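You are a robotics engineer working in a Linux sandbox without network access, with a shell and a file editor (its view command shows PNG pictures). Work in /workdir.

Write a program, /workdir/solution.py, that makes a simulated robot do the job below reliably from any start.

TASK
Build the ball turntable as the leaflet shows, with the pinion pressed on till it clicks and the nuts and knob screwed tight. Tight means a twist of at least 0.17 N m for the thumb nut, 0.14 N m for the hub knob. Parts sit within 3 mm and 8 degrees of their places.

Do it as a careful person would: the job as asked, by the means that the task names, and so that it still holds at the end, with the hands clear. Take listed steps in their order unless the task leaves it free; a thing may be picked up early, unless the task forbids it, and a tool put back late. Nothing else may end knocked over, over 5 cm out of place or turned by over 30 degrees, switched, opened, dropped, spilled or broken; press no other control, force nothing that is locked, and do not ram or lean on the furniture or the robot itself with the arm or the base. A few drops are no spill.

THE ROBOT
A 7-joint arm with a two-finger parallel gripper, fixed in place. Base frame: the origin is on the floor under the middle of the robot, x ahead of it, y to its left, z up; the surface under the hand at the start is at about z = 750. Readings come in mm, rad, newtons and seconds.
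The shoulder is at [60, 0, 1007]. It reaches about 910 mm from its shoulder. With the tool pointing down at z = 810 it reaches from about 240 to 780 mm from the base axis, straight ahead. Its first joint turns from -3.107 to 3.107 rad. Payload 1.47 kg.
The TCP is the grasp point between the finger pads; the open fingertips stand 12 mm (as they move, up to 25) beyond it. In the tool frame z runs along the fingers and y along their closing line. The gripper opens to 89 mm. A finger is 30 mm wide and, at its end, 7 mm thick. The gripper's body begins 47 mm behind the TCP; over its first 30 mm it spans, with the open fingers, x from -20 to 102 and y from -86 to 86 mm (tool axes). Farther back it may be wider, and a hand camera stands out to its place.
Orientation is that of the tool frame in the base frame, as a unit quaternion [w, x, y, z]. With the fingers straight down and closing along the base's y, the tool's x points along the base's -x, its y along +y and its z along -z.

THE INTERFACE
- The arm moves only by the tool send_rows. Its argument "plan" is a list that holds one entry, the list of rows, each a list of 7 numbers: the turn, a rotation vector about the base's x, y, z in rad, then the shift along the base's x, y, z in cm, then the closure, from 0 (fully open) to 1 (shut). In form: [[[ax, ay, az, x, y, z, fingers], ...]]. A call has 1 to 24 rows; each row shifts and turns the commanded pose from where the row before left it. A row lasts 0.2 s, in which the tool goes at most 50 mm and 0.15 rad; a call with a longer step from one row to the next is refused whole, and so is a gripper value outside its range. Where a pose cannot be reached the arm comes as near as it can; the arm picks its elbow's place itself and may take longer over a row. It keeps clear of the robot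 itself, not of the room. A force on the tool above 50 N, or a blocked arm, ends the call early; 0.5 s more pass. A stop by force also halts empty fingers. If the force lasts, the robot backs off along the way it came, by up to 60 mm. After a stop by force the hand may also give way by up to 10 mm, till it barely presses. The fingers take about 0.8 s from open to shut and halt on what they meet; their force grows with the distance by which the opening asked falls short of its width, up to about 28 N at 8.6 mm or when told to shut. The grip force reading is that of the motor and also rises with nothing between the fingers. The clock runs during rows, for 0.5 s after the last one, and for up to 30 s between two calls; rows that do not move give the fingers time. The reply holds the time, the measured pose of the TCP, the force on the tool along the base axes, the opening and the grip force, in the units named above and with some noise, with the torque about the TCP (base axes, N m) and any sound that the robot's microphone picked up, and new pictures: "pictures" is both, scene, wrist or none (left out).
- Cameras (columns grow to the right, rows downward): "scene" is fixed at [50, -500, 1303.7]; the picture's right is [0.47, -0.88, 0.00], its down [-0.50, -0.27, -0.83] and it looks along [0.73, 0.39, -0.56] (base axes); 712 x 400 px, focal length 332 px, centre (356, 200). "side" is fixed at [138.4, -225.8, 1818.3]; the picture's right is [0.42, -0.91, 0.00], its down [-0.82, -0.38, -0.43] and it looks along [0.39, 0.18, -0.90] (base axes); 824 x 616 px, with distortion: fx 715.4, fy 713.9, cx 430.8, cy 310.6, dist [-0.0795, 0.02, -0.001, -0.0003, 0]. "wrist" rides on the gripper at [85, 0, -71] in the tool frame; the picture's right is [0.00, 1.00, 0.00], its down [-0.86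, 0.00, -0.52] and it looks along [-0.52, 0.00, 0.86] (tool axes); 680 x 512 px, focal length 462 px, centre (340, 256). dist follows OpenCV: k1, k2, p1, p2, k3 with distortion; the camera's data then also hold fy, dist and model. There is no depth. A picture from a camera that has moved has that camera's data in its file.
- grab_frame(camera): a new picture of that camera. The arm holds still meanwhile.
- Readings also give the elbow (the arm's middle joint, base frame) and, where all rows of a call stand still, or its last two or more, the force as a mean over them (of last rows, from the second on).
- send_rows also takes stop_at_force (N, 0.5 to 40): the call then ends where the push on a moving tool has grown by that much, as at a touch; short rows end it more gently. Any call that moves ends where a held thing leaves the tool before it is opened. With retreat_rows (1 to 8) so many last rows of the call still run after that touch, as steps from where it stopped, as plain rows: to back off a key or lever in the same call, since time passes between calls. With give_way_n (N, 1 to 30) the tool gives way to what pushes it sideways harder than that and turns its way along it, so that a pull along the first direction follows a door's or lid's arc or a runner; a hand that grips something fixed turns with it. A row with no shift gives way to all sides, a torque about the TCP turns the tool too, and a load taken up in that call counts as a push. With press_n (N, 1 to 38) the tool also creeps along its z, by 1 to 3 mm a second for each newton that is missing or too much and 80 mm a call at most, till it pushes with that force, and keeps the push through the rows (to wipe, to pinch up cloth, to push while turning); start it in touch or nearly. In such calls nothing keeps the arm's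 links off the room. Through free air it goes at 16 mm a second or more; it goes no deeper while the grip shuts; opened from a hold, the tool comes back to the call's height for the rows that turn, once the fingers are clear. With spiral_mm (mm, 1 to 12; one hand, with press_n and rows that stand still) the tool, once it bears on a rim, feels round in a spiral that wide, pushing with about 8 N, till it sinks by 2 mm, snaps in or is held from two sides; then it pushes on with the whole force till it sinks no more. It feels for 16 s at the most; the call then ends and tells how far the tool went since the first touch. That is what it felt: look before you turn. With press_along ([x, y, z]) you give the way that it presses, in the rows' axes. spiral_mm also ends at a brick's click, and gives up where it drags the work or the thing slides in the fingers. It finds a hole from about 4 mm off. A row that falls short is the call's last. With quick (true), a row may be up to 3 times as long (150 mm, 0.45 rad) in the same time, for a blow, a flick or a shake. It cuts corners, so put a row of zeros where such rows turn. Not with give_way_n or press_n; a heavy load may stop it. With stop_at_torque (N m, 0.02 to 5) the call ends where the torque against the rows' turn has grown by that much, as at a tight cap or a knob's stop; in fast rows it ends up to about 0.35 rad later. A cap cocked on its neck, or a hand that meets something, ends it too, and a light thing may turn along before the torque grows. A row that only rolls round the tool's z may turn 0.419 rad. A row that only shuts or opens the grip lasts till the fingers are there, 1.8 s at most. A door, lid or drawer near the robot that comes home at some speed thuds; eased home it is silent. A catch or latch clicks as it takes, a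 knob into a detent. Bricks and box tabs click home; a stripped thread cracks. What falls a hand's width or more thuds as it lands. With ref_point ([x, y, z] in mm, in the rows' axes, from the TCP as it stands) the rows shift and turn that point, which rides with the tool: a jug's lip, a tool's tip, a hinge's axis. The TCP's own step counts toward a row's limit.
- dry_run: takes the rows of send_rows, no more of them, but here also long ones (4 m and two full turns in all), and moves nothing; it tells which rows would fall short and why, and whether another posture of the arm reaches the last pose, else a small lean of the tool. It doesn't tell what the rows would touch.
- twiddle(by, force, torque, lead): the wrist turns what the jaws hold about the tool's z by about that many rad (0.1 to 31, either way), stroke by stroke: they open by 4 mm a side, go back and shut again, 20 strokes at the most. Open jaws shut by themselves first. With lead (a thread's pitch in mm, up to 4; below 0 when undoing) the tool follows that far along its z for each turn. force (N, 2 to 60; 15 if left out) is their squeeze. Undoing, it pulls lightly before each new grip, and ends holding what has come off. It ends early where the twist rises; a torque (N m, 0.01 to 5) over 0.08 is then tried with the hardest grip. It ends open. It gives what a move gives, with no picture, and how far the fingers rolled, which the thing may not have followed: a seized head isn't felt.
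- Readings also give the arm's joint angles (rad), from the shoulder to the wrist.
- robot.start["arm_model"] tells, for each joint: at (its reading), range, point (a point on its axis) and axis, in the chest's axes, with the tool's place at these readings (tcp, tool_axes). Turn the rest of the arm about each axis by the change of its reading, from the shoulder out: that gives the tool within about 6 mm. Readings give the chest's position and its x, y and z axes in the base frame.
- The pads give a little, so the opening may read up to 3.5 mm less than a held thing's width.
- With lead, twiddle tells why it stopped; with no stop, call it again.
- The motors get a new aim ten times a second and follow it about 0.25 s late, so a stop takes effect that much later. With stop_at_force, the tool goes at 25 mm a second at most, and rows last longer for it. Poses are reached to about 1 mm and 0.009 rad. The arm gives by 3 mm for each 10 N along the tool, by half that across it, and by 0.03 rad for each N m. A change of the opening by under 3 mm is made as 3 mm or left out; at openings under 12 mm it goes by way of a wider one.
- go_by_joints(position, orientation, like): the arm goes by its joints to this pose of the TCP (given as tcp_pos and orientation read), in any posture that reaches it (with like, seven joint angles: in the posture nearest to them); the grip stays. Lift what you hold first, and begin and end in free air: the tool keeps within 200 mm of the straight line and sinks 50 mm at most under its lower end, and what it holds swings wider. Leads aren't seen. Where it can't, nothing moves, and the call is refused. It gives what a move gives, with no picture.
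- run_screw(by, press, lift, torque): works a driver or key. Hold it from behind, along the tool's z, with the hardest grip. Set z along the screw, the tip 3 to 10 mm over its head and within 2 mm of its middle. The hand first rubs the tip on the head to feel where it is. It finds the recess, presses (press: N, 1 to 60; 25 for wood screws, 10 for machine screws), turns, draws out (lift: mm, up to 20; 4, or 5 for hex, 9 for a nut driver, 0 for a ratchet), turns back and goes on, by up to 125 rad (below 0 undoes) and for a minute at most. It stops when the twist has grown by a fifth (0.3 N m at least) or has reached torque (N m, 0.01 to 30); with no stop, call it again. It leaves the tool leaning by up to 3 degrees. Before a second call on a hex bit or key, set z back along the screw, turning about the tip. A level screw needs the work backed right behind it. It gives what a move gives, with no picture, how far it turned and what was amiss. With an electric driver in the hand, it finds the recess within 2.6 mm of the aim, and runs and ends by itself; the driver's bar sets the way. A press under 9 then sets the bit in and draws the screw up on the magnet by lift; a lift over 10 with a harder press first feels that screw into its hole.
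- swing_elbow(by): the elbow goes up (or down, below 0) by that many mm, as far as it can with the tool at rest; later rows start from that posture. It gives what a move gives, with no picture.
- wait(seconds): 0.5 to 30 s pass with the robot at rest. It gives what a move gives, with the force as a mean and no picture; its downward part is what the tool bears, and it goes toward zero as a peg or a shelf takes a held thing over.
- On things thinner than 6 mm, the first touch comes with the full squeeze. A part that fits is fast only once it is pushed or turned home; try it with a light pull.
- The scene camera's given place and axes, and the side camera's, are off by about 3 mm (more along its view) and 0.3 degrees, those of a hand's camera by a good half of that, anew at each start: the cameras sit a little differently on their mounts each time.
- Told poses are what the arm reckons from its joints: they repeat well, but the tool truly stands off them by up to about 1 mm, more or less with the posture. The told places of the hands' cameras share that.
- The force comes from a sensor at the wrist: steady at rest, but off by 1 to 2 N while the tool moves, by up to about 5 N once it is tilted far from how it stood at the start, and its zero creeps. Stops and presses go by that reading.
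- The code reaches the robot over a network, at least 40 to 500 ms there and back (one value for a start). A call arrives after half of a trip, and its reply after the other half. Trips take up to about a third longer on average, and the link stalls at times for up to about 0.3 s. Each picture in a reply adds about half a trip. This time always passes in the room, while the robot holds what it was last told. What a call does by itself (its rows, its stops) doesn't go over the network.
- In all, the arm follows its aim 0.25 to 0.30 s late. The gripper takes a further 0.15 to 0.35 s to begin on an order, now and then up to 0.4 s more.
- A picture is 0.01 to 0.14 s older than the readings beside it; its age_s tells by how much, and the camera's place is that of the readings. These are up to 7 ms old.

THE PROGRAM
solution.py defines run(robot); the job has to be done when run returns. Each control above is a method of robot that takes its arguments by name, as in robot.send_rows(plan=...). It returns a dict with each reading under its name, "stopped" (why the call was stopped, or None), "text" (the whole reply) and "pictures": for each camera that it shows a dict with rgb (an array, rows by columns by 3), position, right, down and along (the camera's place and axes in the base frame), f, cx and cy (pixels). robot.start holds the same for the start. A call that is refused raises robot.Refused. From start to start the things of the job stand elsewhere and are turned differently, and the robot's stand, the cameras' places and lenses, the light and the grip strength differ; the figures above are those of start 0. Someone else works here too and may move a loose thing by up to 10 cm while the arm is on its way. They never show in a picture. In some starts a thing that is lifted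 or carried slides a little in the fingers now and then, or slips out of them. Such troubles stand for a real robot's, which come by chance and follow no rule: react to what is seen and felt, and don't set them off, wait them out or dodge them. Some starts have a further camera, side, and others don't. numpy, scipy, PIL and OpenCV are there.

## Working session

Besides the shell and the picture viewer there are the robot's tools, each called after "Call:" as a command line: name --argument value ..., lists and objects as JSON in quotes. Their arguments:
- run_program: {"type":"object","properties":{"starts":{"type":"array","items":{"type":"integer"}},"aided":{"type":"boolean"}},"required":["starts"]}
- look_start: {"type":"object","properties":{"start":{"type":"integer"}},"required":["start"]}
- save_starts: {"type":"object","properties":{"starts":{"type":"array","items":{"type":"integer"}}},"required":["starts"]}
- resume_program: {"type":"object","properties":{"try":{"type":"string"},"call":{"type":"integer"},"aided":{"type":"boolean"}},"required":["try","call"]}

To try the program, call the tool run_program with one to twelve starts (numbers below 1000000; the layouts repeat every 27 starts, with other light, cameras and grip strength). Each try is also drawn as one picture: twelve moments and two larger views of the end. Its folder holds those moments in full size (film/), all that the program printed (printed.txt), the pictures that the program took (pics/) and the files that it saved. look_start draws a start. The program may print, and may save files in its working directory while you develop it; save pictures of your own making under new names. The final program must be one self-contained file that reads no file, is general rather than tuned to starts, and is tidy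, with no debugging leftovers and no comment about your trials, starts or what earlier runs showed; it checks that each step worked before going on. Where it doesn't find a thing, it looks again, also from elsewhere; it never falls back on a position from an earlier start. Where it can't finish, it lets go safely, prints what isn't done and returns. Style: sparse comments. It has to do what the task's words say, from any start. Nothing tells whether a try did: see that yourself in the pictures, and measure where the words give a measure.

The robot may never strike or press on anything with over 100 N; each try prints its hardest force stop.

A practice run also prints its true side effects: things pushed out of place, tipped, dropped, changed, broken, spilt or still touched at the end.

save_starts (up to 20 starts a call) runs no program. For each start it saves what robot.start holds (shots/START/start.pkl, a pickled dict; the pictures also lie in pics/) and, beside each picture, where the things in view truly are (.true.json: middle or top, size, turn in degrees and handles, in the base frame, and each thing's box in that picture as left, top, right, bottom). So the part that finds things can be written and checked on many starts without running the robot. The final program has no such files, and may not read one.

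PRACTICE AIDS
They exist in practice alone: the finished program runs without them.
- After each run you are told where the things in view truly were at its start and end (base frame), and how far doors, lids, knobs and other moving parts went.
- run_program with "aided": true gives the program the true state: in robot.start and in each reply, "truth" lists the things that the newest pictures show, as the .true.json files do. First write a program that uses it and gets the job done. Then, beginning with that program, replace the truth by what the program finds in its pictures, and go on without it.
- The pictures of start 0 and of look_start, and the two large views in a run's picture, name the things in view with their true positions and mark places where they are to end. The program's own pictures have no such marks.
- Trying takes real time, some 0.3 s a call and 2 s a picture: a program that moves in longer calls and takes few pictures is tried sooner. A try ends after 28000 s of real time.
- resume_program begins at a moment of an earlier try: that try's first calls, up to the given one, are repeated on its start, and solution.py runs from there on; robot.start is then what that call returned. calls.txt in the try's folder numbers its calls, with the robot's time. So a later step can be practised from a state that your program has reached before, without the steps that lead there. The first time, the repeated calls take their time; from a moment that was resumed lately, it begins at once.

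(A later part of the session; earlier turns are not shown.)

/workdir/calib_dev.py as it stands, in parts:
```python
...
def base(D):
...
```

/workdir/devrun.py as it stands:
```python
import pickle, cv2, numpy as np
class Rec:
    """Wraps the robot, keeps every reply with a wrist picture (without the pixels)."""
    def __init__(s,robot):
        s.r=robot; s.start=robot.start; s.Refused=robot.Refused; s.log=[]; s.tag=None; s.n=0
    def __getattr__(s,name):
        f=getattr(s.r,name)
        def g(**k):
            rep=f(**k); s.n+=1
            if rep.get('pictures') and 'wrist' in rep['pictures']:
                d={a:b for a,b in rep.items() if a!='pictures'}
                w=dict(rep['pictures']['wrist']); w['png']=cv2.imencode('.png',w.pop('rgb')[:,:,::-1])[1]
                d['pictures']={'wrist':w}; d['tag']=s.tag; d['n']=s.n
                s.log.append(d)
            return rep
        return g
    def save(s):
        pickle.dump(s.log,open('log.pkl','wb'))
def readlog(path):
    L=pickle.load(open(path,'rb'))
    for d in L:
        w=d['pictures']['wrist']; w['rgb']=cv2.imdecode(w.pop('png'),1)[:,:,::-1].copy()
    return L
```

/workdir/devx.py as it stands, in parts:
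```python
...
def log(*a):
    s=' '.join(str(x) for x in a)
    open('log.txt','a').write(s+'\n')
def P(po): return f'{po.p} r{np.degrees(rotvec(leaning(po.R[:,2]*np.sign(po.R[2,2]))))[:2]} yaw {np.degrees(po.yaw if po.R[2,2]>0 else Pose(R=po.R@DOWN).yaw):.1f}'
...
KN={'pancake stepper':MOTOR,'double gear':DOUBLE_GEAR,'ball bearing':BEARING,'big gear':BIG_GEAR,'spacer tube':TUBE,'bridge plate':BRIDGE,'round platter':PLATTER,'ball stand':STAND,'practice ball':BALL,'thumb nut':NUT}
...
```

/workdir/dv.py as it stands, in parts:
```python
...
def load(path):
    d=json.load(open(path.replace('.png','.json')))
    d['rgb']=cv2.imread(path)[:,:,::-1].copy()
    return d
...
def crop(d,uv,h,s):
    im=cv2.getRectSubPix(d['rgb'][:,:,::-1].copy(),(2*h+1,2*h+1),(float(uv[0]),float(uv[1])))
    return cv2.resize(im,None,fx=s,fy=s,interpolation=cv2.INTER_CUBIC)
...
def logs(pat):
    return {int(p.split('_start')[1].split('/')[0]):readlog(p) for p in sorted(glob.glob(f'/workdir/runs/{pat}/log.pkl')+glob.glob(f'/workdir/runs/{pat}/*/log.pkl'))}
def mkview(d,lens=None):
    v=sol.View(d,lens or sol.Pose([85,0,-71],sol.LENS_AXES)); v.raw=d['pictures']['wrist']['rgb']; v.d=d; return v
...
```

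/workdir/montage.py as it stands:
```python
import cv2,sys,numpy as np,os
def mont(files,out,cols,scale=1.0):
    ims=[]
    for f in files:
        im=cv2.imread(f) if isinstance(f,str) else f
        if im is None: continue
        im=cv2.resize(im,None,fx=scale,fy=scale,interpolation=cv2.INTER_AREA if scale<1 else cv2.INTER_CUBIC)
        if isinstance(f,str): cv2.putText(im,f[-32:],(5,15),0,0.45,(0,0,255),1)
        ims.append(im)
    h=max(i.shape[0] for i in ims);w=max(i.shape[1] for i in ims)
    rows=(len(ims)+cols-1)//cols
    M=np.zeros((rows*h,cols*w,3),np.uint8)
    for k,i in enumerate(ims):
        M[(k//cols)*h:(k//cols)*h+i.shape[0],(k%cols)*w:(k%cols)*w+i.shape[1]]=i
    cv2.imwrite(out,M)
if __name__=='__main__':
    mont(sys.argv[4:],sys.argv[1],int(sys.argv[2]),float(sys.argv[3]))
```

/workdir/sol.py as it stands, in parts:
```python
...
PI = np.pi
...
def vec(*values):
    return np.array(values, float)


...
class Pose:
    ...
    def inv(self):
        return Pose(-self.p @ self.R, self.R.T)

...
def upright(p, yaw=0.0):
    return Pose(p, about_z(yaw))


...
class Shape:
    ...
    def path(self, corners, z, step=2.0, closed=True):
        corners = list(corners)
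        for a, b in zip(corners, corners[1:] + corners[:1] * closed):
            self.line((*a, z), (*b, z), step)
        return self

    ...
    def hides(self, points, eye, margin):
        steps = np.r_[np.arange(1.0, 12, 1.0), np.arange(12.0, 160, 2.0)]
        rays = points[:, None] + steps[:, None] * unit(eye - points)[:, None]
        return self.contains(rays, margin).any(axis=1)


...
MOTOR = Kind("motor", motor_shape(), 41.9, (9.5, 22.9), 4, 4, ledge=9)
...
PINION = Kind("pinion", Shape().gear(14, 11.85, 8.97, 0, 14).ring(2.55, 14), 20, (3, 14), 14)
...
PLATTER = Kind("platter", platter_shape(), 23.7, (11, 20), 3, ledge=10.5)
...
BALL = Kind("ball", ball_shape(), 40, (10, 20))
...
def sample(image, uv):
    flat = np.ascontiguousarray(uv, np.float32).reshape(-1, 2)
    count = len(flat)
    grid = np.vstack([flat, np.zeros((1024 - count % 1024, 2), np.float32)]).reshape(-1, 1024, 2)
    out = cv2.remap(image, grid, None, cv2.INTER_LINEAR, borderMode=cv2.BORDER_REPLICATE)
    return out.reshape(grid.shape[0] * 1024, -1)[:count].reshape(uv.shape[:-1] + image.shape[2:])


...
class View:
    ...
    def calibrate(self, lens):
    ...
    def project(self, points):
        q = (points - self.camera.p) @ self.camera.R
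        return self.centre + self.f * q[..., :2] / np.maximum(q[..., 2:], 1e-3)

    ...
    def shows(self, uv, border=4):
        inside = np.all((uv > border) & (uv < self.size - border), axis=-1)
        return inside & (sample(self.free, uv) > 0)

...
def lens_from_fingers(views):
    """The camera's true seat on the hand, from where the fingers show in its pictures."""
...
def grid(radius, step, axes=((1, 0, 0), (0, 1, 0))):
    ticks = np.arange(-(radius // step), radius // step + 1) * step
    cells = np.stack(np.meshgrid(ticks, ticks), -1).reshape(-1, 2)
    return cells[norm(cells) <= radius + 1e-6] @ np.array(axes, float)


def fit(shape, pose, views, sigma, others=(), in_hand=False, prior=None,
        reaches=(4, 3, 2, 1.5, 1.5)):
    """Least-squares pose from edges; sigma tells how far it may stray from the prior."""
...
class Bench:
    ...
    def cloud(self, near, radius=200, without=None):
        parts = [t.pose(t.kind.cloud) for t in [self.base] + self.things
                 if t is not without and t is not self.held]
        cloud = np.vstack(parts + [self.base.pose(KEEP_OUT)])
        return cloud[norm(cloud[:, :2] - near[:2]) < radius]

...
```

```bash
cd /workdir && cat > /tmp/a.py <<'E'
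import sys; sys.path.insert(0,'/workdir')
from devx import *
import dv,pickle,glob
from devrun import readlog
ims=[]
for s,n0 in ((0,57),(27,55),(54,61)):
    L=readlog(f'runs/013_start{s}/log.pkl'); st=pickle.load(open(f'runs/013_start{s}/state_{n0:03d}.pkl','rb'))
    lens=Pose(*st['lens']); base=Pose(*st['base'][1:3])
    pin=[Pose(x[1],x[2]) for x in st['things'] if x[0]=='pinion'][0]
    mot=[Pose(x[1],x[2]) for x in st['things'] if x[0]=='motor'][0]
    vs=[dv.mkview(d,lens) for d in L if n0<=d['n']<n0+45]
    good=[]
    for v in vs:
        f=fit(PINION.shape,pin,[v],(2,2,.3,.01,.01,.1))
        if f.count>40 and f.support>.6:
            good.append(v); print(s,v.d['n'],base.inv()(v.eye).round(),base.inv()(f.pose.p),f.support,f.count)
    f=fit(PINION.shape,pin,good,(3,3,5,.03,.03,.1),reaches=(6,4,4,3,3,2,1.5,1.5)); print('ALL',s,base.inv()(f.pose.p),P(f.pose),f.support)
    f2=fit(MOTOR.shape,mot,good,(3,3,5,.03,.03,.1),[(PINION.shape,f.pose)],reaches=(6,4,4,3,3,2,1.5,1.5)); print('MOT',s,base.inv()(f2.pose.p),P(f2.pose),f2.support)
    for d in L:
        if n0-4<=d['n']<=n0:
            v=dv.mkview(d,lens); uv=v.project(pin((0,0,7)))
            ims.append(dv.crop(d['pictures']['wrist'],uv,90,2))
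print(len(ims))
cv2.imwrite('pics/pin.png',np.vstack([np.hstack(ims[i:i+4]) for i in (0,4,8)]))
E
python3 /tmp/a.py
```

```text
0 57 [  0. 132. 145.] [ 0.86 36.03 26.56] 0.9473684210526315 76
0 58 [ 78. 257. 202.] [ 1.89 37.16 26.55] 0.9736842105263158 76
0 75 [ 37.   1. 192.] [ 0.9  35.4  26.58] 0.9078947368421053 76
0 82 [ 36.   1. 165.] [ 0.81 35.37 26.57] 0.868421052631579 76
0 88 [126.   1. 196.] [ 1.63 35.04 26.57] 0.9777777777777777 45
0 99 [ 61.  -1. 161.] [ 1.09 34.92 26.53] 0.8947368421052632 76
ALL 0 [ 0.72 35.31 25.77] [580.23  21.69 793.27] r[0.27 0.21] yaw -10.8 0.731764705882353
MOT 0 [ 0.6  35.31  0.75] [580.06  21.73 768.26] r[0.32 0.02] yaw 0.1 0.7329113924050633
27 55 [ -4. 126. 142.] [ 0.54 35.81 26.46] 0.8157894736842105 76
27 85 [-52. 177. 142.] [-0.3  36.59 26.46] 0.8421052631578947 76
27 88 [-53. 177. 141.] [-0.41 36.73 26.46] 0.8552631578947368 76
ALL 27 [ 0.53 33.87 24.52] [581.25  20.96 792.43] r[-0.09  0.23] yaw -9.2 0.868421052631579
MOT 27 [ 0.59 33.89  0.88] [581.36  20.91 768.78] r[-0.22 -0.17] yaw -0.1 0.9341317365269461
54 61 [  4. 130. 147.] [ 0.84 35.89 26.55] 0.9210526315789473 76
54 62 [ 78. 254. 204.] [ 2.09 37.17 26.51] 0.868421052631579 76
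54 67 [ 43.  25. 224.] [ 1.2  35.08 26.55] 0.8596491228070176 57
54 74 [ 41.  24. 191.] [ 0.93 34.93 26.54] 0.896551724137931 58
54 80 [ 37.  -0. 197.] [ 1.   35.34 26.54] 0.868421052631579 76
54 88 [ 36.  -0. 171.] [ 0.94 34.94 26.52] 0.9342105263157895 76
54 94 [ 85.  73. 200.] [ 1.42 35.45 26.54] 0.9736842105263158 76
54 101 [ 84.  73. 174.] [ 1.62 35.41 26.52] 0.9078947368421053 76
ALL 54 [ 0.93 35.01 25.58] [581.72  22.35 793.9 ] r[-0.39 -0.46] yaw -13.4 0.7793345008756567
MOT 54 [ 0.64 35.02  0.45] [581.54  22.31 768.77] r[-0.08 -0.23] yaw 0.3 0.7509920634920635
12
```

View /workdir/pics/pin.png

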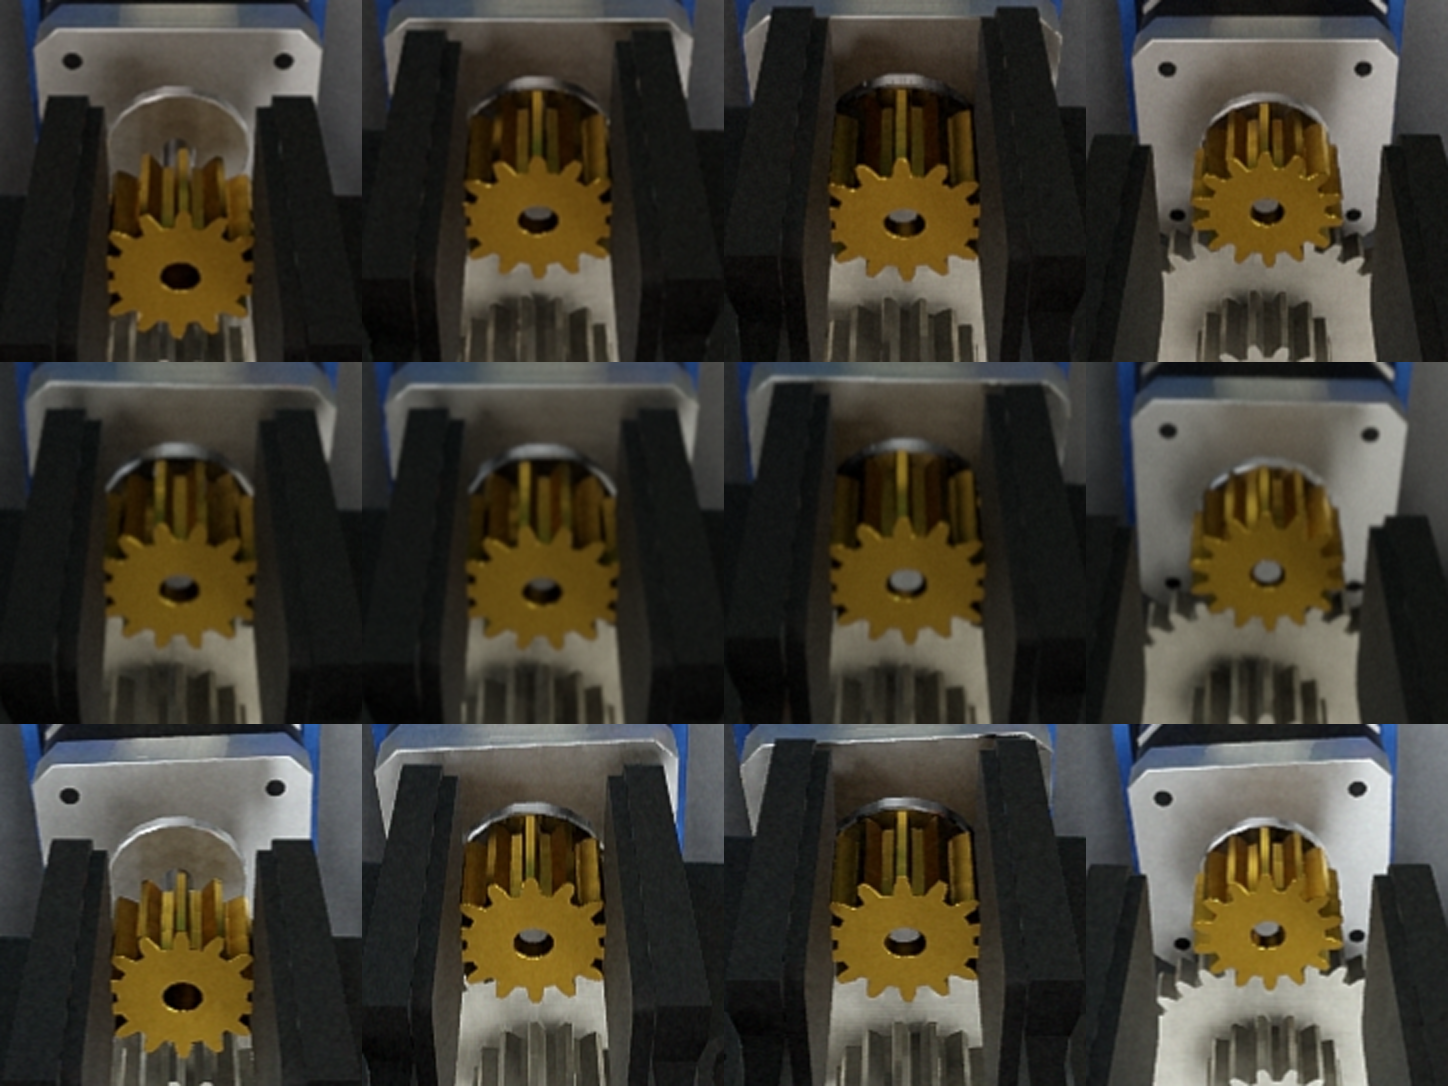

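```bash
cd /workdir && grep -n -E "platter|== state" runs/013_start0/log.txt | sed -n 18,60p | cut -c1-200; ls runs/013_start0/ov_1[34567]* ; cat montage.py
```

```text
228:== state 111 nut on
242:== state 117 after thumb nut
251:== state 122 picked
261:== state 128 nut on
275:== state 134 after thumb nut
277:    meas platter [ 639.03 -211.6   755.31] r[0.34 0.12] yaw -82.5 sup 0.50 n 448
279:    meas platter [ 639.14 -211.92  755.72] r[0.27 0.13] yaw -85.1 sup 0.43 n 855
284:== state 139 picked
297:    meas platter [579.62 -59.93 839.83] r[0.17 0.05] yaw 3.6 sup 0.37 n 397
299:    TRUTH round platter [580.0, -60.0, 850.0] [840.0, 860.0] tilt 0 yaw 4.0
300:== state 146 after platter
309:== state 151 picked
318:== state 156 nut on
330:== state 162 after knob
339:== state 167 picked
343:    meas platter [579.82 -60.48 840.01] r[ 0.16 -0.42] yaw 3.8 sup 0.53 n 101
358:== state 174 after ball stand
367:== state 179 picked
371:    meas platter [578.77 -60.01 839.84] r[ 0.34 -0.06] yaw 7.2 sup 0.55 n 148
385:== state 185 after ball stand
394:== state 190 picked
398:    meas platter [578.74 -61.32 839.62] r[ 1.17 -0.52] yaw 0.6 sup 0.68 n 87
413:== state 197 after ball stand
runs/013_start0/ov_134_051_m.jpg
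runs/013_start0/ov_135_052_m.jpg
runs/013_start0/ov_136_053_m.jpg
runs/013_start0/ov_139_054_h.jpg
runs/013_start0/ov_140_055_h.jpg
runs/013_start0/ov_146_056_m.jpg
runs/013_start0/ov_147_057_m.jpg
runs/013_start0/ov_148_058_m.jpg
runs/013_start0/ov_151_059_h.jpg
runs/013_start0/ov_152_060_h.jpg
runs/013_start0/ov_162_061_m.jpg
runs/013_start0/ov_163_062_m.jpg
runs/013_start0/ov_164_063_m.jpg
runs/013_start0/ov_167_064_h.jpg
runs/013_start0/ov_168_065_h.jpg
runs/013_start0/ov_168_066_m.jpg
runs/013_start0/ov_174_067_m.jpg
runs/013_start0/ov_175_068_m.jpg
runs/013_start0/ov_176_069_m.jpg
runs/013_start0/ov_179_070_h.jpg
import cv2,sys,numpy as np,os
def mont(files,out,cols,scale=1.0):
    ims=[]
    for f in files:
        im=cv2.imread(f) if isinstance(f,str) else f
        if im is None: continue
        im=cv2.resize(im,None,fx=scale,fy=scale,interpolation=cv2.INTER_AREA if scale<1 else cv2.INTER_CUBIC)
        if isinstance(f,str): cv2.putText(im,f[-32:],(5,15),0,0.45,(0,0,255),1)
        ims.append(im)
    h=max(i.shape[0] for i in ims);w=max(i.shape[1] for i in ims)
    rows=(len(ims)+cols-1)//cols
    M=np.zeros((rows*h,cols*w,3),np.uint8)
    for k,i in enumerate(ims):
        M[(k//cols)*h:(k//cols)*h+i.shape[0],(k%cols)*w:(k%cols)*w+i.shape[1]]=i
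    cv2.imwrite(out,M)
if __name__=='__main__':
    mont(sys.argv[4:],sys.argv[1],int(sys.argv[2]),float(sys.argv[3]))
```

```bash
cd /workdir && d=runs/013_start0; python3 montage.py pics/m.jpg 2 0.8 $d/ov_135_052_m.jpg $d/ov_136_053_m.jpg $d/ov_146_056_m.jpg $d/ov_164_063_m.jpg
```

```text
(no output)
```

View /workdir/pics/m.jpg

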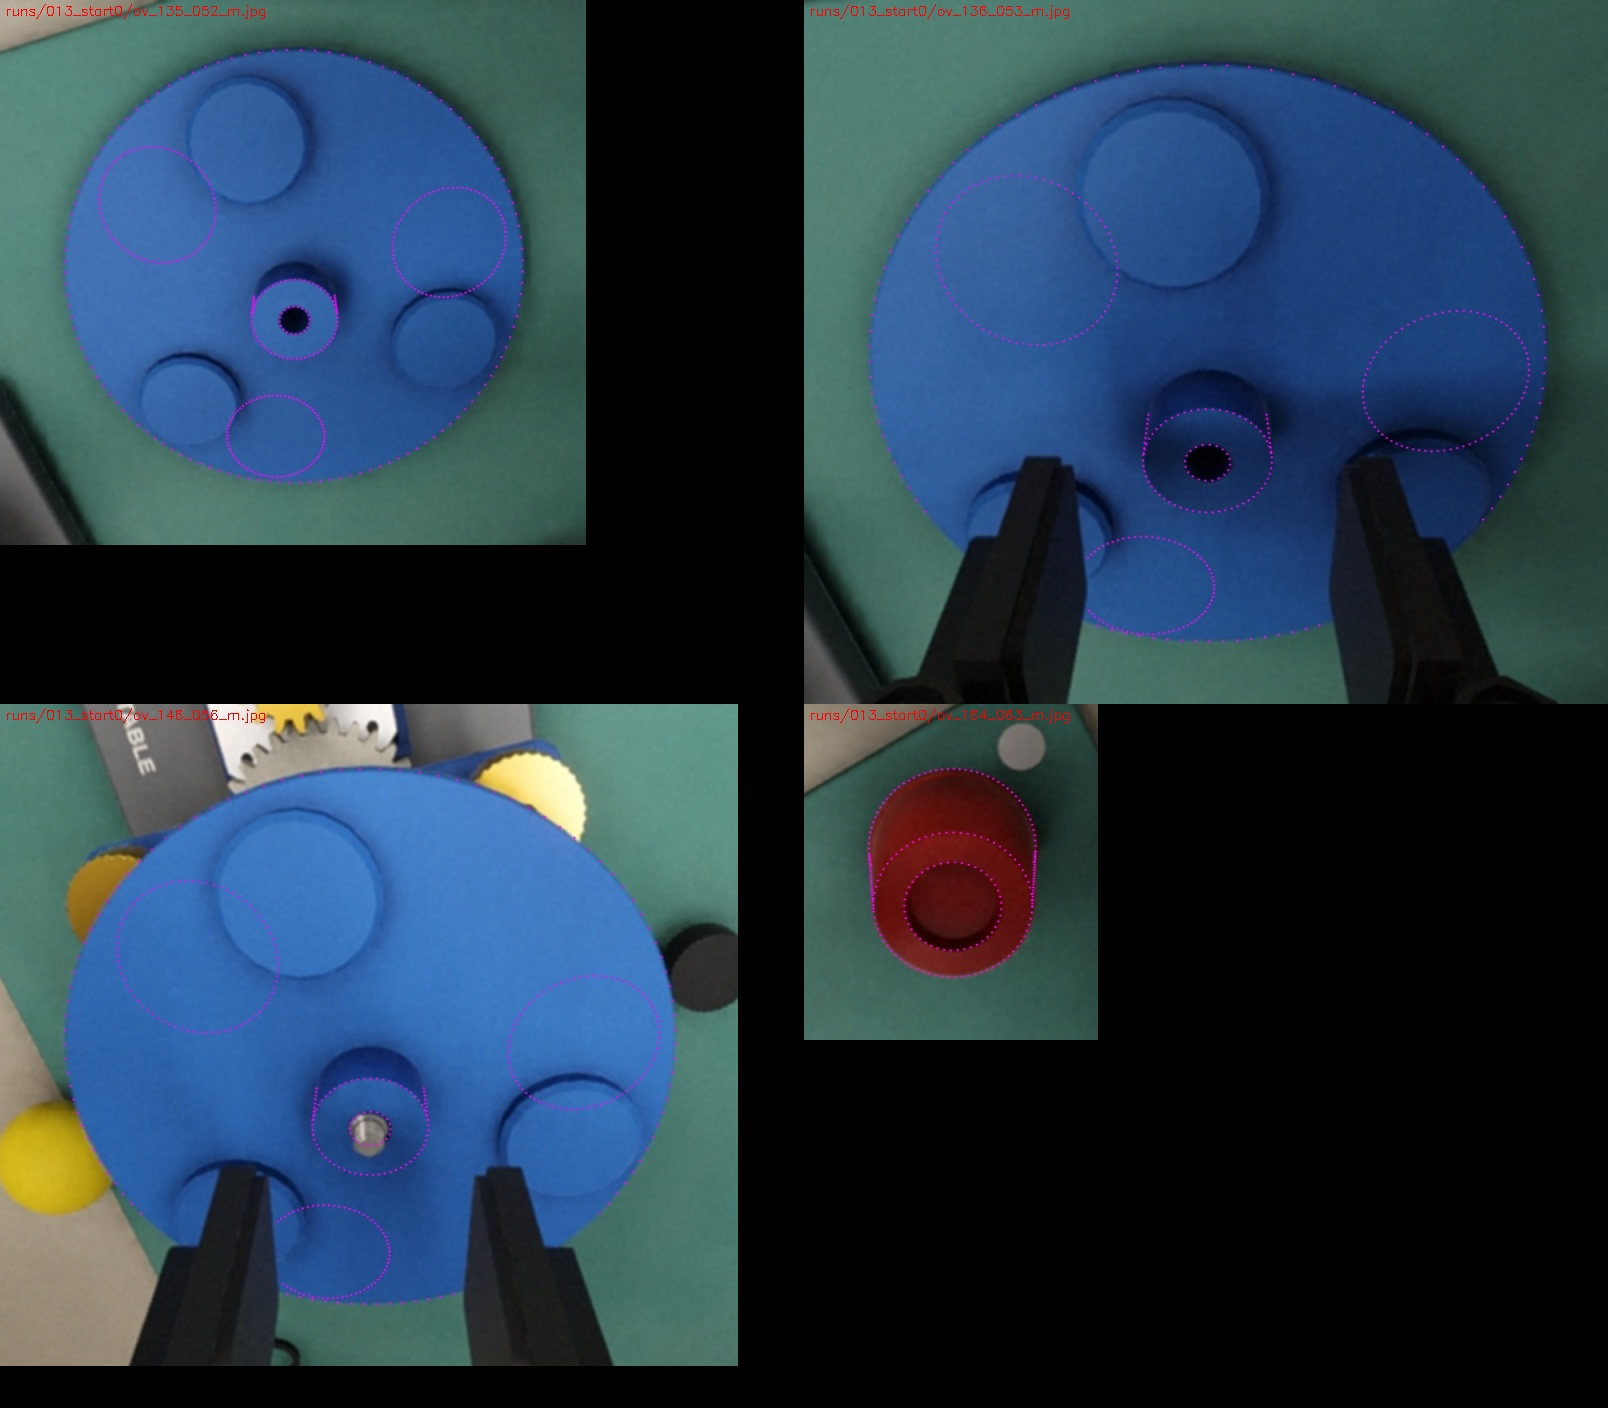

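```bash
cd /workdir && cat > /tmp/a.py <<'E'
import sys; sys.path.insert(0,'/workdir')
import dv,cv2,numpy as np
L=dv.logs('007_start*')
for s,l in L.items(): print(s,len(l),[ (d['tag'],'truth' in d) for d in l][:7])
dv.mont([d['pictures']['wrist']['rgb'][:,:,::-1] for d in L[8][:6]],'pics/m.jpg',3,0.95)
print(L[8][0].keys()); print(L[8][0].get('truth'))
E
python3 /tmp/a.py
```

```text
0 28 [('survey', True), ('survey', True), ('survey', True), ('survey', True), ('survey', True), ('base', True), ('base', True)]
12 28 [('survey', True), ('survey', True), ('survey', True), ('survey', True), ('survey', True), ('base', True), ('base', True)]
17 25 [('survey', True), ('survey', True), ('survey', True), ('survey', True), ('survey', True), ('base', True), ('base', True)]
2 27 [('survey', True), ('survey', True), ('survey', True), ('survey', True), ('survey', True), ('base', True), ('base', True)]
20 24 [('survey', True), ('survey', True), ('survey', True), ('survey', True), ('survey', True), ('base', True), ('base', True)]
21 25 [('survey', True), ('survey', True), ('survey', True), ('survey', True), ('survey', True), ('base', True), ('base', True)]
24 28 [('survey', True), ('survey', True), ('survey', True), ('survey', True), ('survey', True), ('base', True), ('base', True)]
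26 28 [('survey', True), ('survey', True), ('survey', True), ('survey', True), ('survey', True), ('base', True), ('base', True)]
3 27 [('survey', True), ('survey', True), ('survey', True), ('survey', True), ('survey', True), ('base', True), ('base', True)]
5 28 [('survey', True), ('survey', True), ('survey', True), ('survey', True), ('survey', True), ('base', True), ('base', True)]
8 27 [('survey', True), ('survey', True), ('survey', True), ('survey', True), ('survey', True), ('base', True), ('base', True)]
9 28 [('survey', True), ('survey', True), ('survey', True), ('survey', True), ('survey', True), ('base', True), ('base', True)]
dict_keys(['stopped', 'text', 'time', 'tcp_pos', 'orientation', 'ft_force', 'mean force', 'moment', 'finger_gap', 'grasp_force', 'joint angles', 'elbow', "joints allow a turn about the tool's z of", 'chest position', 'chest axes', 'truth', 'pictures', 'tag', 'n'])
[{'name': 'pancake stepper', 'centre': [445.0, 525.0, 773.0], 'size': [49.0, 42.0, 37.0], 'yaw': 121.0, 'tilt': 9, 'foot_top_z': [750.0, 796.0]}, {'name': 'double gear', 'centre': [586.0, 475.0, 765.0], 'size': [47.0, 47.0, 18.0], 'yaw': -163.0, 'tilt': 0, 'foot_top_z': [756.0, 774.0]}, {'name': 'ball bearing', 'centre': [568.0, 415.0, 767.0], 'size': [22.0, 22.0, 7.0], 'yaw': -90.0, 'tilt': 0, 'foot_top_z': [764.0, 771.0]}, {'name': 'big gear', 'centre': [658.0, 358.0, 774.0], 'size': [71.0, 71.0, 37.0], 'yaw': -90.0, 'tilt': 0, 'foot_top_z': [756.0, 793.0]}, {'name': 'spacer tube', 'centre': [435.0, 240.0, 756.0], 'size': [12.0, 12.0, 46.0], 'yaw': 86.0, 'tilt': 90, 'foot_top_z': [748.0, 763.0]}, {'name': 'spacer tube', 'centre': [685.0, 434.0, 779.0], 'size': [12.0, 12.0, 46.0], 'yaw': -90.0, 'tilt': 0, 'foot_top_z': [756.0, 802.0]}, {'name': 'bridge plate', 'centre': [538.0, 355.0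, 767.0], 'size': [106.0, 24.0, 5.0], 'yaw': 0.0, 'tilt': 0, 'foot_top_z': [765.0, 770.0]}, {'name': 'round platter', 'centre': [666.0, -16.0, 766.0], 'size': [132.0, 132.0, 20.0], 'yaw': -92.0, 'tilt': 0, 'foot_top_z': [756.0, 776.0]}, {'name': 'ball stand', 'centre': [735.0, -140.0, 768.0], 'size': [37.0, 37.0, 30.0], 'yaw': 163.0, 'tilt': 12, 'foot_top_z': [749.0, 788.0]}, {'name': 'practice ball', 'centre': [507.0, 6.0, 776.0], 'size': [40.0, 40.0, 40.0], 'yaw': 115.0, 'tilt': 12, 'foot_top_z': [752.0, 800.0]}, {'name': 'ball stand', 'centre': [627.0, -132.0, 771.0], 'size': [37.0, 37.0, 30.0], 'yaw': -90.0, 'tilt': 0, 'foot_top_z': [756.0, 786.0]}, {'name': 'practice ball', 'centre': [317.0, -118.0, 770.0], 'size': [40.0, 40.0, 40.0], 'yaw': 110.0, 'tilt': 0, 'foot_top_z': [750.0, 790.0]}, {'name': 'ball stand', 'centre': [559.0, -132.0, 771.0], 'size': [37.0, 37.0, 30.0], 'yaw': -90.0, 'tilt': 0, 'foot_top_z': [756.0, 786.0]}, {'name': 'practice ball', 'centre': [499.0, -79.0, 776.0], 'size': [40.0, 40.0, 40.0], 'yaw': -178.0, 'tilt': 0, 'foot_top_z': [756.0, 796.0]}, {'name': 'thumb nut', 'centre': [682.0, 230.0, 762.0], 'size': [25.0, 25.0, 13.0], 'yaw': -90.0, 'tilt': 0, 'foot_top_z': [756.0, 769.0]}, {'name': 'thumb nut', 'centre': [682.0, 175.0, 762.0], 'size': [25.0, 25.0, 13.0], 'yaw': -90.0, 'tilt': 0, 'foot_top_z': [756.0, 769.0]}]
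```

View /workdir/pics/m.jpg

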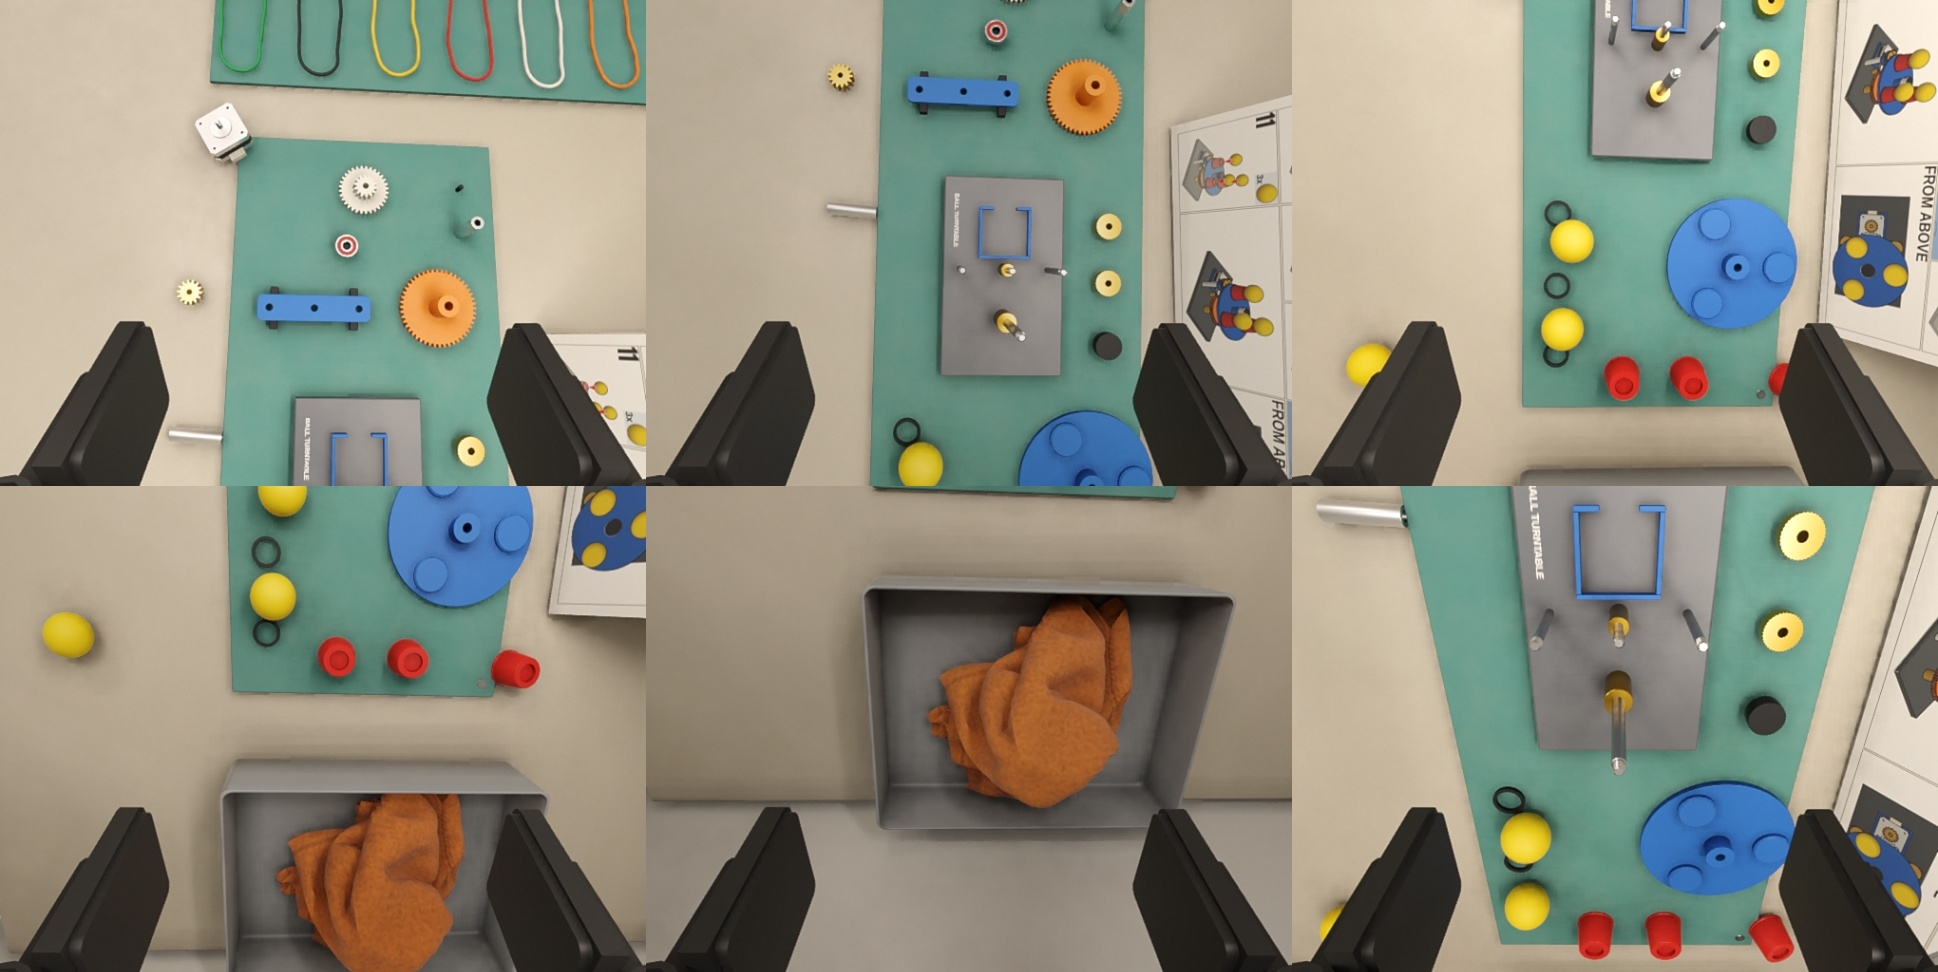

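```bash
cd /workdir && grep -H -E "left the tool|thud" runs/*/log.txt | cut -c1-200; ls runs/013_start54/film; python3 montage.py pics/m.jpg 1 1 $(ls runs/013_start54/film/* | tail -1); python3 - <<'E'
import sys; sys.path.insert(0,'/workdir')
from devrun import readlog
L=readlog('/workdir/runs/013_start54/log.pkl')
for t in L[-1]['truth']: print(t)
E
```

```text
runs/008_start0/log.txt:  #32 send_rows 3 {'pictures': 'wrist'} t=73 [397.  334.7 811.8] F [-0.1  0.6  0.2] M [-0.08 -0.01  0.  ] gap 28.8 g 1.1 STOP stopped in row 3: the held thing left the tool; th
runs/010_start0/log.txt:  #32 send_rows 3 {'pictures': 'wrist'} t=73 [395.9 335.5 811.8] F [0.  0.6 0.4] M [-0.07  0.02 -0.02] gap 28.0 g 1.7 STOP stopped in row 3: the held thing left the tool; cp is
runs/013_start54/log.txt:  #179 send_rows 12 {'pictures': 'wrist'} t=788 [ 640.3 -134.9  930. ] F [-0.1 -0.1  0.8] M [ 0.   -0.01  0.01] gap 0.0 g 22.7 STOP stopped in row 8: the held thing left the t
00_0s.png
01_24s.png
02_53s.png
03_82s.png
04_108s.png
05_131s.png
06_168s.png
07_206s.png
08_257s.png
09_426s.png
10_588s.png
11_788s.png
{'name': 'pancake stepper', 'centre': [581.0, 25.0, 786.0], 'size': [49.0, 42.0, 37.0], 'yaw': -90.0, 'tilt': 0, 'foot_top_z': [768.0, 805.0]}
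{'name': 'double gear', 'centre': [581.0, -14.0, 804.0], 'size': [47.0, 47.0, 18.0], 'yaw': -30.0, 'tilt': 0, 'foot_top_z': [795.0, 813.0]}
{'name': 'ball bearing', 'centre': [580.0, -60.0, 799.0], 'size': [22.0, 22.0, 7.0], 'yaw': -135.0, 'tilt': 0, 'foot_top_z': [796.0, 803.0]}
{'name': 'big gear', 'centre': [580.0, -60.0, 821.0], 'size': [71.0, 71.0, 37.0], 'yaw': -120.0, 'tilt': 0, 'foot_top_z': [803.0, 840.0]}
{'name': 'spacer tube', 'centre': [538.0, -13.0, 791.0], 'size': [12.0, 12.0, 46.0], 'yaw': -180.0, 'tilt': 0, 'foot_top_z': [768.0, 814.0]}
{'name': 'spacer tube', 'centre': [623.0, -13.0, 791.0], 'size': [12.0, 12.0, 46.0], 'yaw': 129.0, 'tilt': 0, 'foot_top_z': [768.0, 814.0]}
{'name': 'bridge plate', 'centre': [581.0, -14.0, 816.0], 'size': [106.0, 24.0, 5.0], 'yaw': 0.0, 'tilt': 0, 'foot_top_z': [814.0, 819.0]}
{'name': 'round platter', 'centre': [580.0, -60.0, 850.0], 'size': [132.0, 132.0, 20.0], 'yaw': -11.0, 'tilt': 0, 'foot_top_z': [840.0, 860.0]}
{'name': 'ball stand', 'centre': [667.0, -227.0, 771.0], 'size': [37.0, 37.0, 30.0], 'yaw': -71.0, 'tilt': 0, 'foot_top_z': [756.0, 786.0]}
{'name': 'practice ball', 'centre': [459.0, -102.0, 776.0], 'size': [40.0, 40.0, 40.0], 'yaw': -44.0, 'tilt': 0, 'foot_top_z': [756.0, 796.0]}
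{'name': 'ball stand', 'centre': [611.0, -339.0, 771.0], 'size': [37.0, 37.0, 30.0], 'yaw': 176.0, 'tilt': 0, 'foot_top_z': [756.0, 786.0]}
{'name': 'practice ball', 'centre': [409.0, -408.0, 770.0], 'size': [40.0, 40.0, 40.0], 'yaw': 13.0, 'tilt': 0, 'foot_top_z': [750.0, 790.0]}
{'name': 'ball stand', 'centre': [550.0, -346.0, 771.0], 'size': [37.0, 37.0, 30.0], 'yaw': -36.0, 'tilt': 0, 'foot_top_z': [756.0, 786.0]}
{'name': 'practice ball', 'centre': [502.0, -275.0, 776.0], 'size': [40.0, 40.0, 40.0], 'yaw': -154.0, 'tilt': 0, 'foot_top_z': [756.0, 796.0]}
{'name': 'thumb nut', 'centre': [538.0, -13.0, 825.0], 'size': [25.0, 25.0, 13.0], 'yaw': 161.0, 'tilt': 0, 'foot_top_z': [819.0, 832.0]}
{'name': 'thumb nut', 'centre': [622.0, -13.0, 825.0], 'size': [25.0, 25.0, 13.0], 'yaw': 101.0, 'tilt': 0, 'foot_top_z': [819.0, 832.0]}
```

View /workdir/pics/m.jpg

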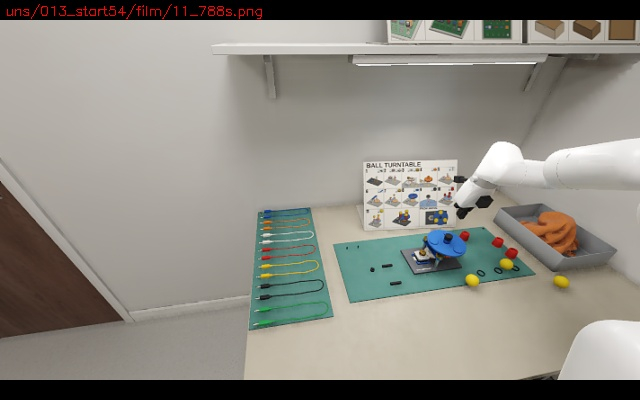

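```bash
cd /workdir && cat > /tmp/a.py <<'E'
import sys; sys.path.insert(0,'/workdir')
from devx import *
L=dv.logs('007_start*')
S={}
ims=[]
for s,l in L.items():
    vs=[dv.mkview(d) for d in l[:5]]
    lens=lens_from_fingers(vs)
    for v in vs: v.calibrate(lens)
    ims.append(l[1]['pictures']['wrist']['rgb'][:,:,::-1])
    for t in l[0]['truth']:
        k=KN[t['name']]
        if t['tilt']>3 and k is not BALL: continue
        po=upright((*t['centre'][:2],t['centre'][2]-k.height/2),np.radians(t['yaw'])+PI/2*(k in(MOTOR,PLATTER)))
        for v in vs:
            Pn=k.cloud[k.cloud[:,2]>k.height*0.25]; Pn=Pn[~k.shape.hides(Pn,po.inv()(v.eye),-.25)]
            uv=v.project(po(Pn))
            if v.shows(uv).mean()<1: continue
            c=np.median(sample(v.rgb,uv),axis=0); S.setdefault(k.name,[]).append(c)
    b=[t for t in l[0]['truth'] if t['name']=='bridge plate'][0]['centre']; B=vec(b[0]+42,b[1]-169,768)
    for n,p in (('mat',(-90,0,-12)),('table',(-170,60,-18)),('plate',(35,-70,0))):
        for v in vs:
            uv=v.project(B+p+grid(8,2))
            if v.shows(uv).all(): S.setdefault(n,[]).append(np.median(sample(v.rgb,uv),axis=0))
for n,c in S.items():
    c=np.array(c); h=cv2.cvtColor(c[None].astype(np.float32)/255,cv2.COLOR_RGB2HSV)[0]; h[:,0]=(h[:,0]+60)%360-60
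    print(f'{n:12s}',len(c),'rgb',np.median(c,0).round(),'H',np.percentile(h[:,0],(0,5,50,95,100)).round(),'S',np.percentile(h[:,1],(0,5,50,95,100)),'V',np.percentile(h[:,2],(0,5,50,95,100)))
dv.mont(ims,'pics/m.jpg',4,0.7)
E
python3 /tmp/a.py
```

```text
motor        8 rgb [250. 248. 246.] H [ 19.  20.  32. 244. 258.] S [0.   0.   0.01 0.04 0.05] V [0.82 0.86 0.98 1.   1.  ]
double gear  22 rgb [199. 193. 181.] H [29. 29. 42. 65. 67.] S [0.03 0.04 0.09 0.18 0.2 ] V [0.69 0.69 0.78 0.89 0.92]
bearing      21 rgb [167. 143. 137.] H [ 0.  1. 10. 22. 26.] S [0.07 0.08 0.19 0.36 0.43] V [0.5  0.57 0.66 0.77 0.85]
big gear     21 rgb [178.  95.  31.] H [25. 25. 26. 28. 29.] S [0.75 0.79 0.83 0.86 0.88] V [0.58 0.6  0.7  0.85 0.86]
spacer tube  41 rgb [ 82. 118. 110.] H [ 68. 149. 164. 174. 175.] S [0.05 0.1  0.31 0.37 0.38] V [0.39 0.39 0.46 0.61 0.66]
bridge       24 rgb [ 70. 122. 190.] H [212. 212. 214. 215. 215.] S [0.57 0.59 0.64 0.69 0.69] V [0.66 0.69 0.75 0.86 0.88]
platter      17 rgb [ 54. 105. 174.] H [213. 213. 214. 215. 215.] S [0.64 0.65 0.7  0.73 0.74] V [0.64 0.65 0.68 0.82 0.84]
ball stand   59 rgb [157.  36.  31.] H [2. 2. 3. 4. 4.] S [0.74 0.74 0.81 0.84 0.85] V [0.49 0.52 0.61 0.68 0.7 ]
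ball         63 rgb [186. 162.  37.] H [45. 46. 51. 53. 53.] S [0.7  0.71 0.8  0.83 0.84] V [0.59 0.62 0.73 0.85 0.94]
thumb nut    42 rgb [174. 164.  83.] H [46. 48. 54. 61. 64.] S [0.33 0.37 0.52 0.64 0.68] V [0.53 0.54 0.68 0.84 0.91]
mat          24 rgb [ 97. 144. 133.] H [157. 158. 165. 172. 174.] S [0.28 0.29 0.33 0.36 0.37] V [0.48 0.5  0.56 0.67 0.69]
table        22 rgb [198. 186. 170.] H [28. 29. 38. 45. 46.] S [0.07 0.08 0.14 0.23 0.25] V [0.67 0.68 0.78 0.9  0.94]
plate        26 rgb [138. 137. 135.] H [-31. -22. 120. 245. 262.] S [0.   0.01 0.02 0.1  0.12] V [0.36 0.43 0.55 0.68 0.71]
```

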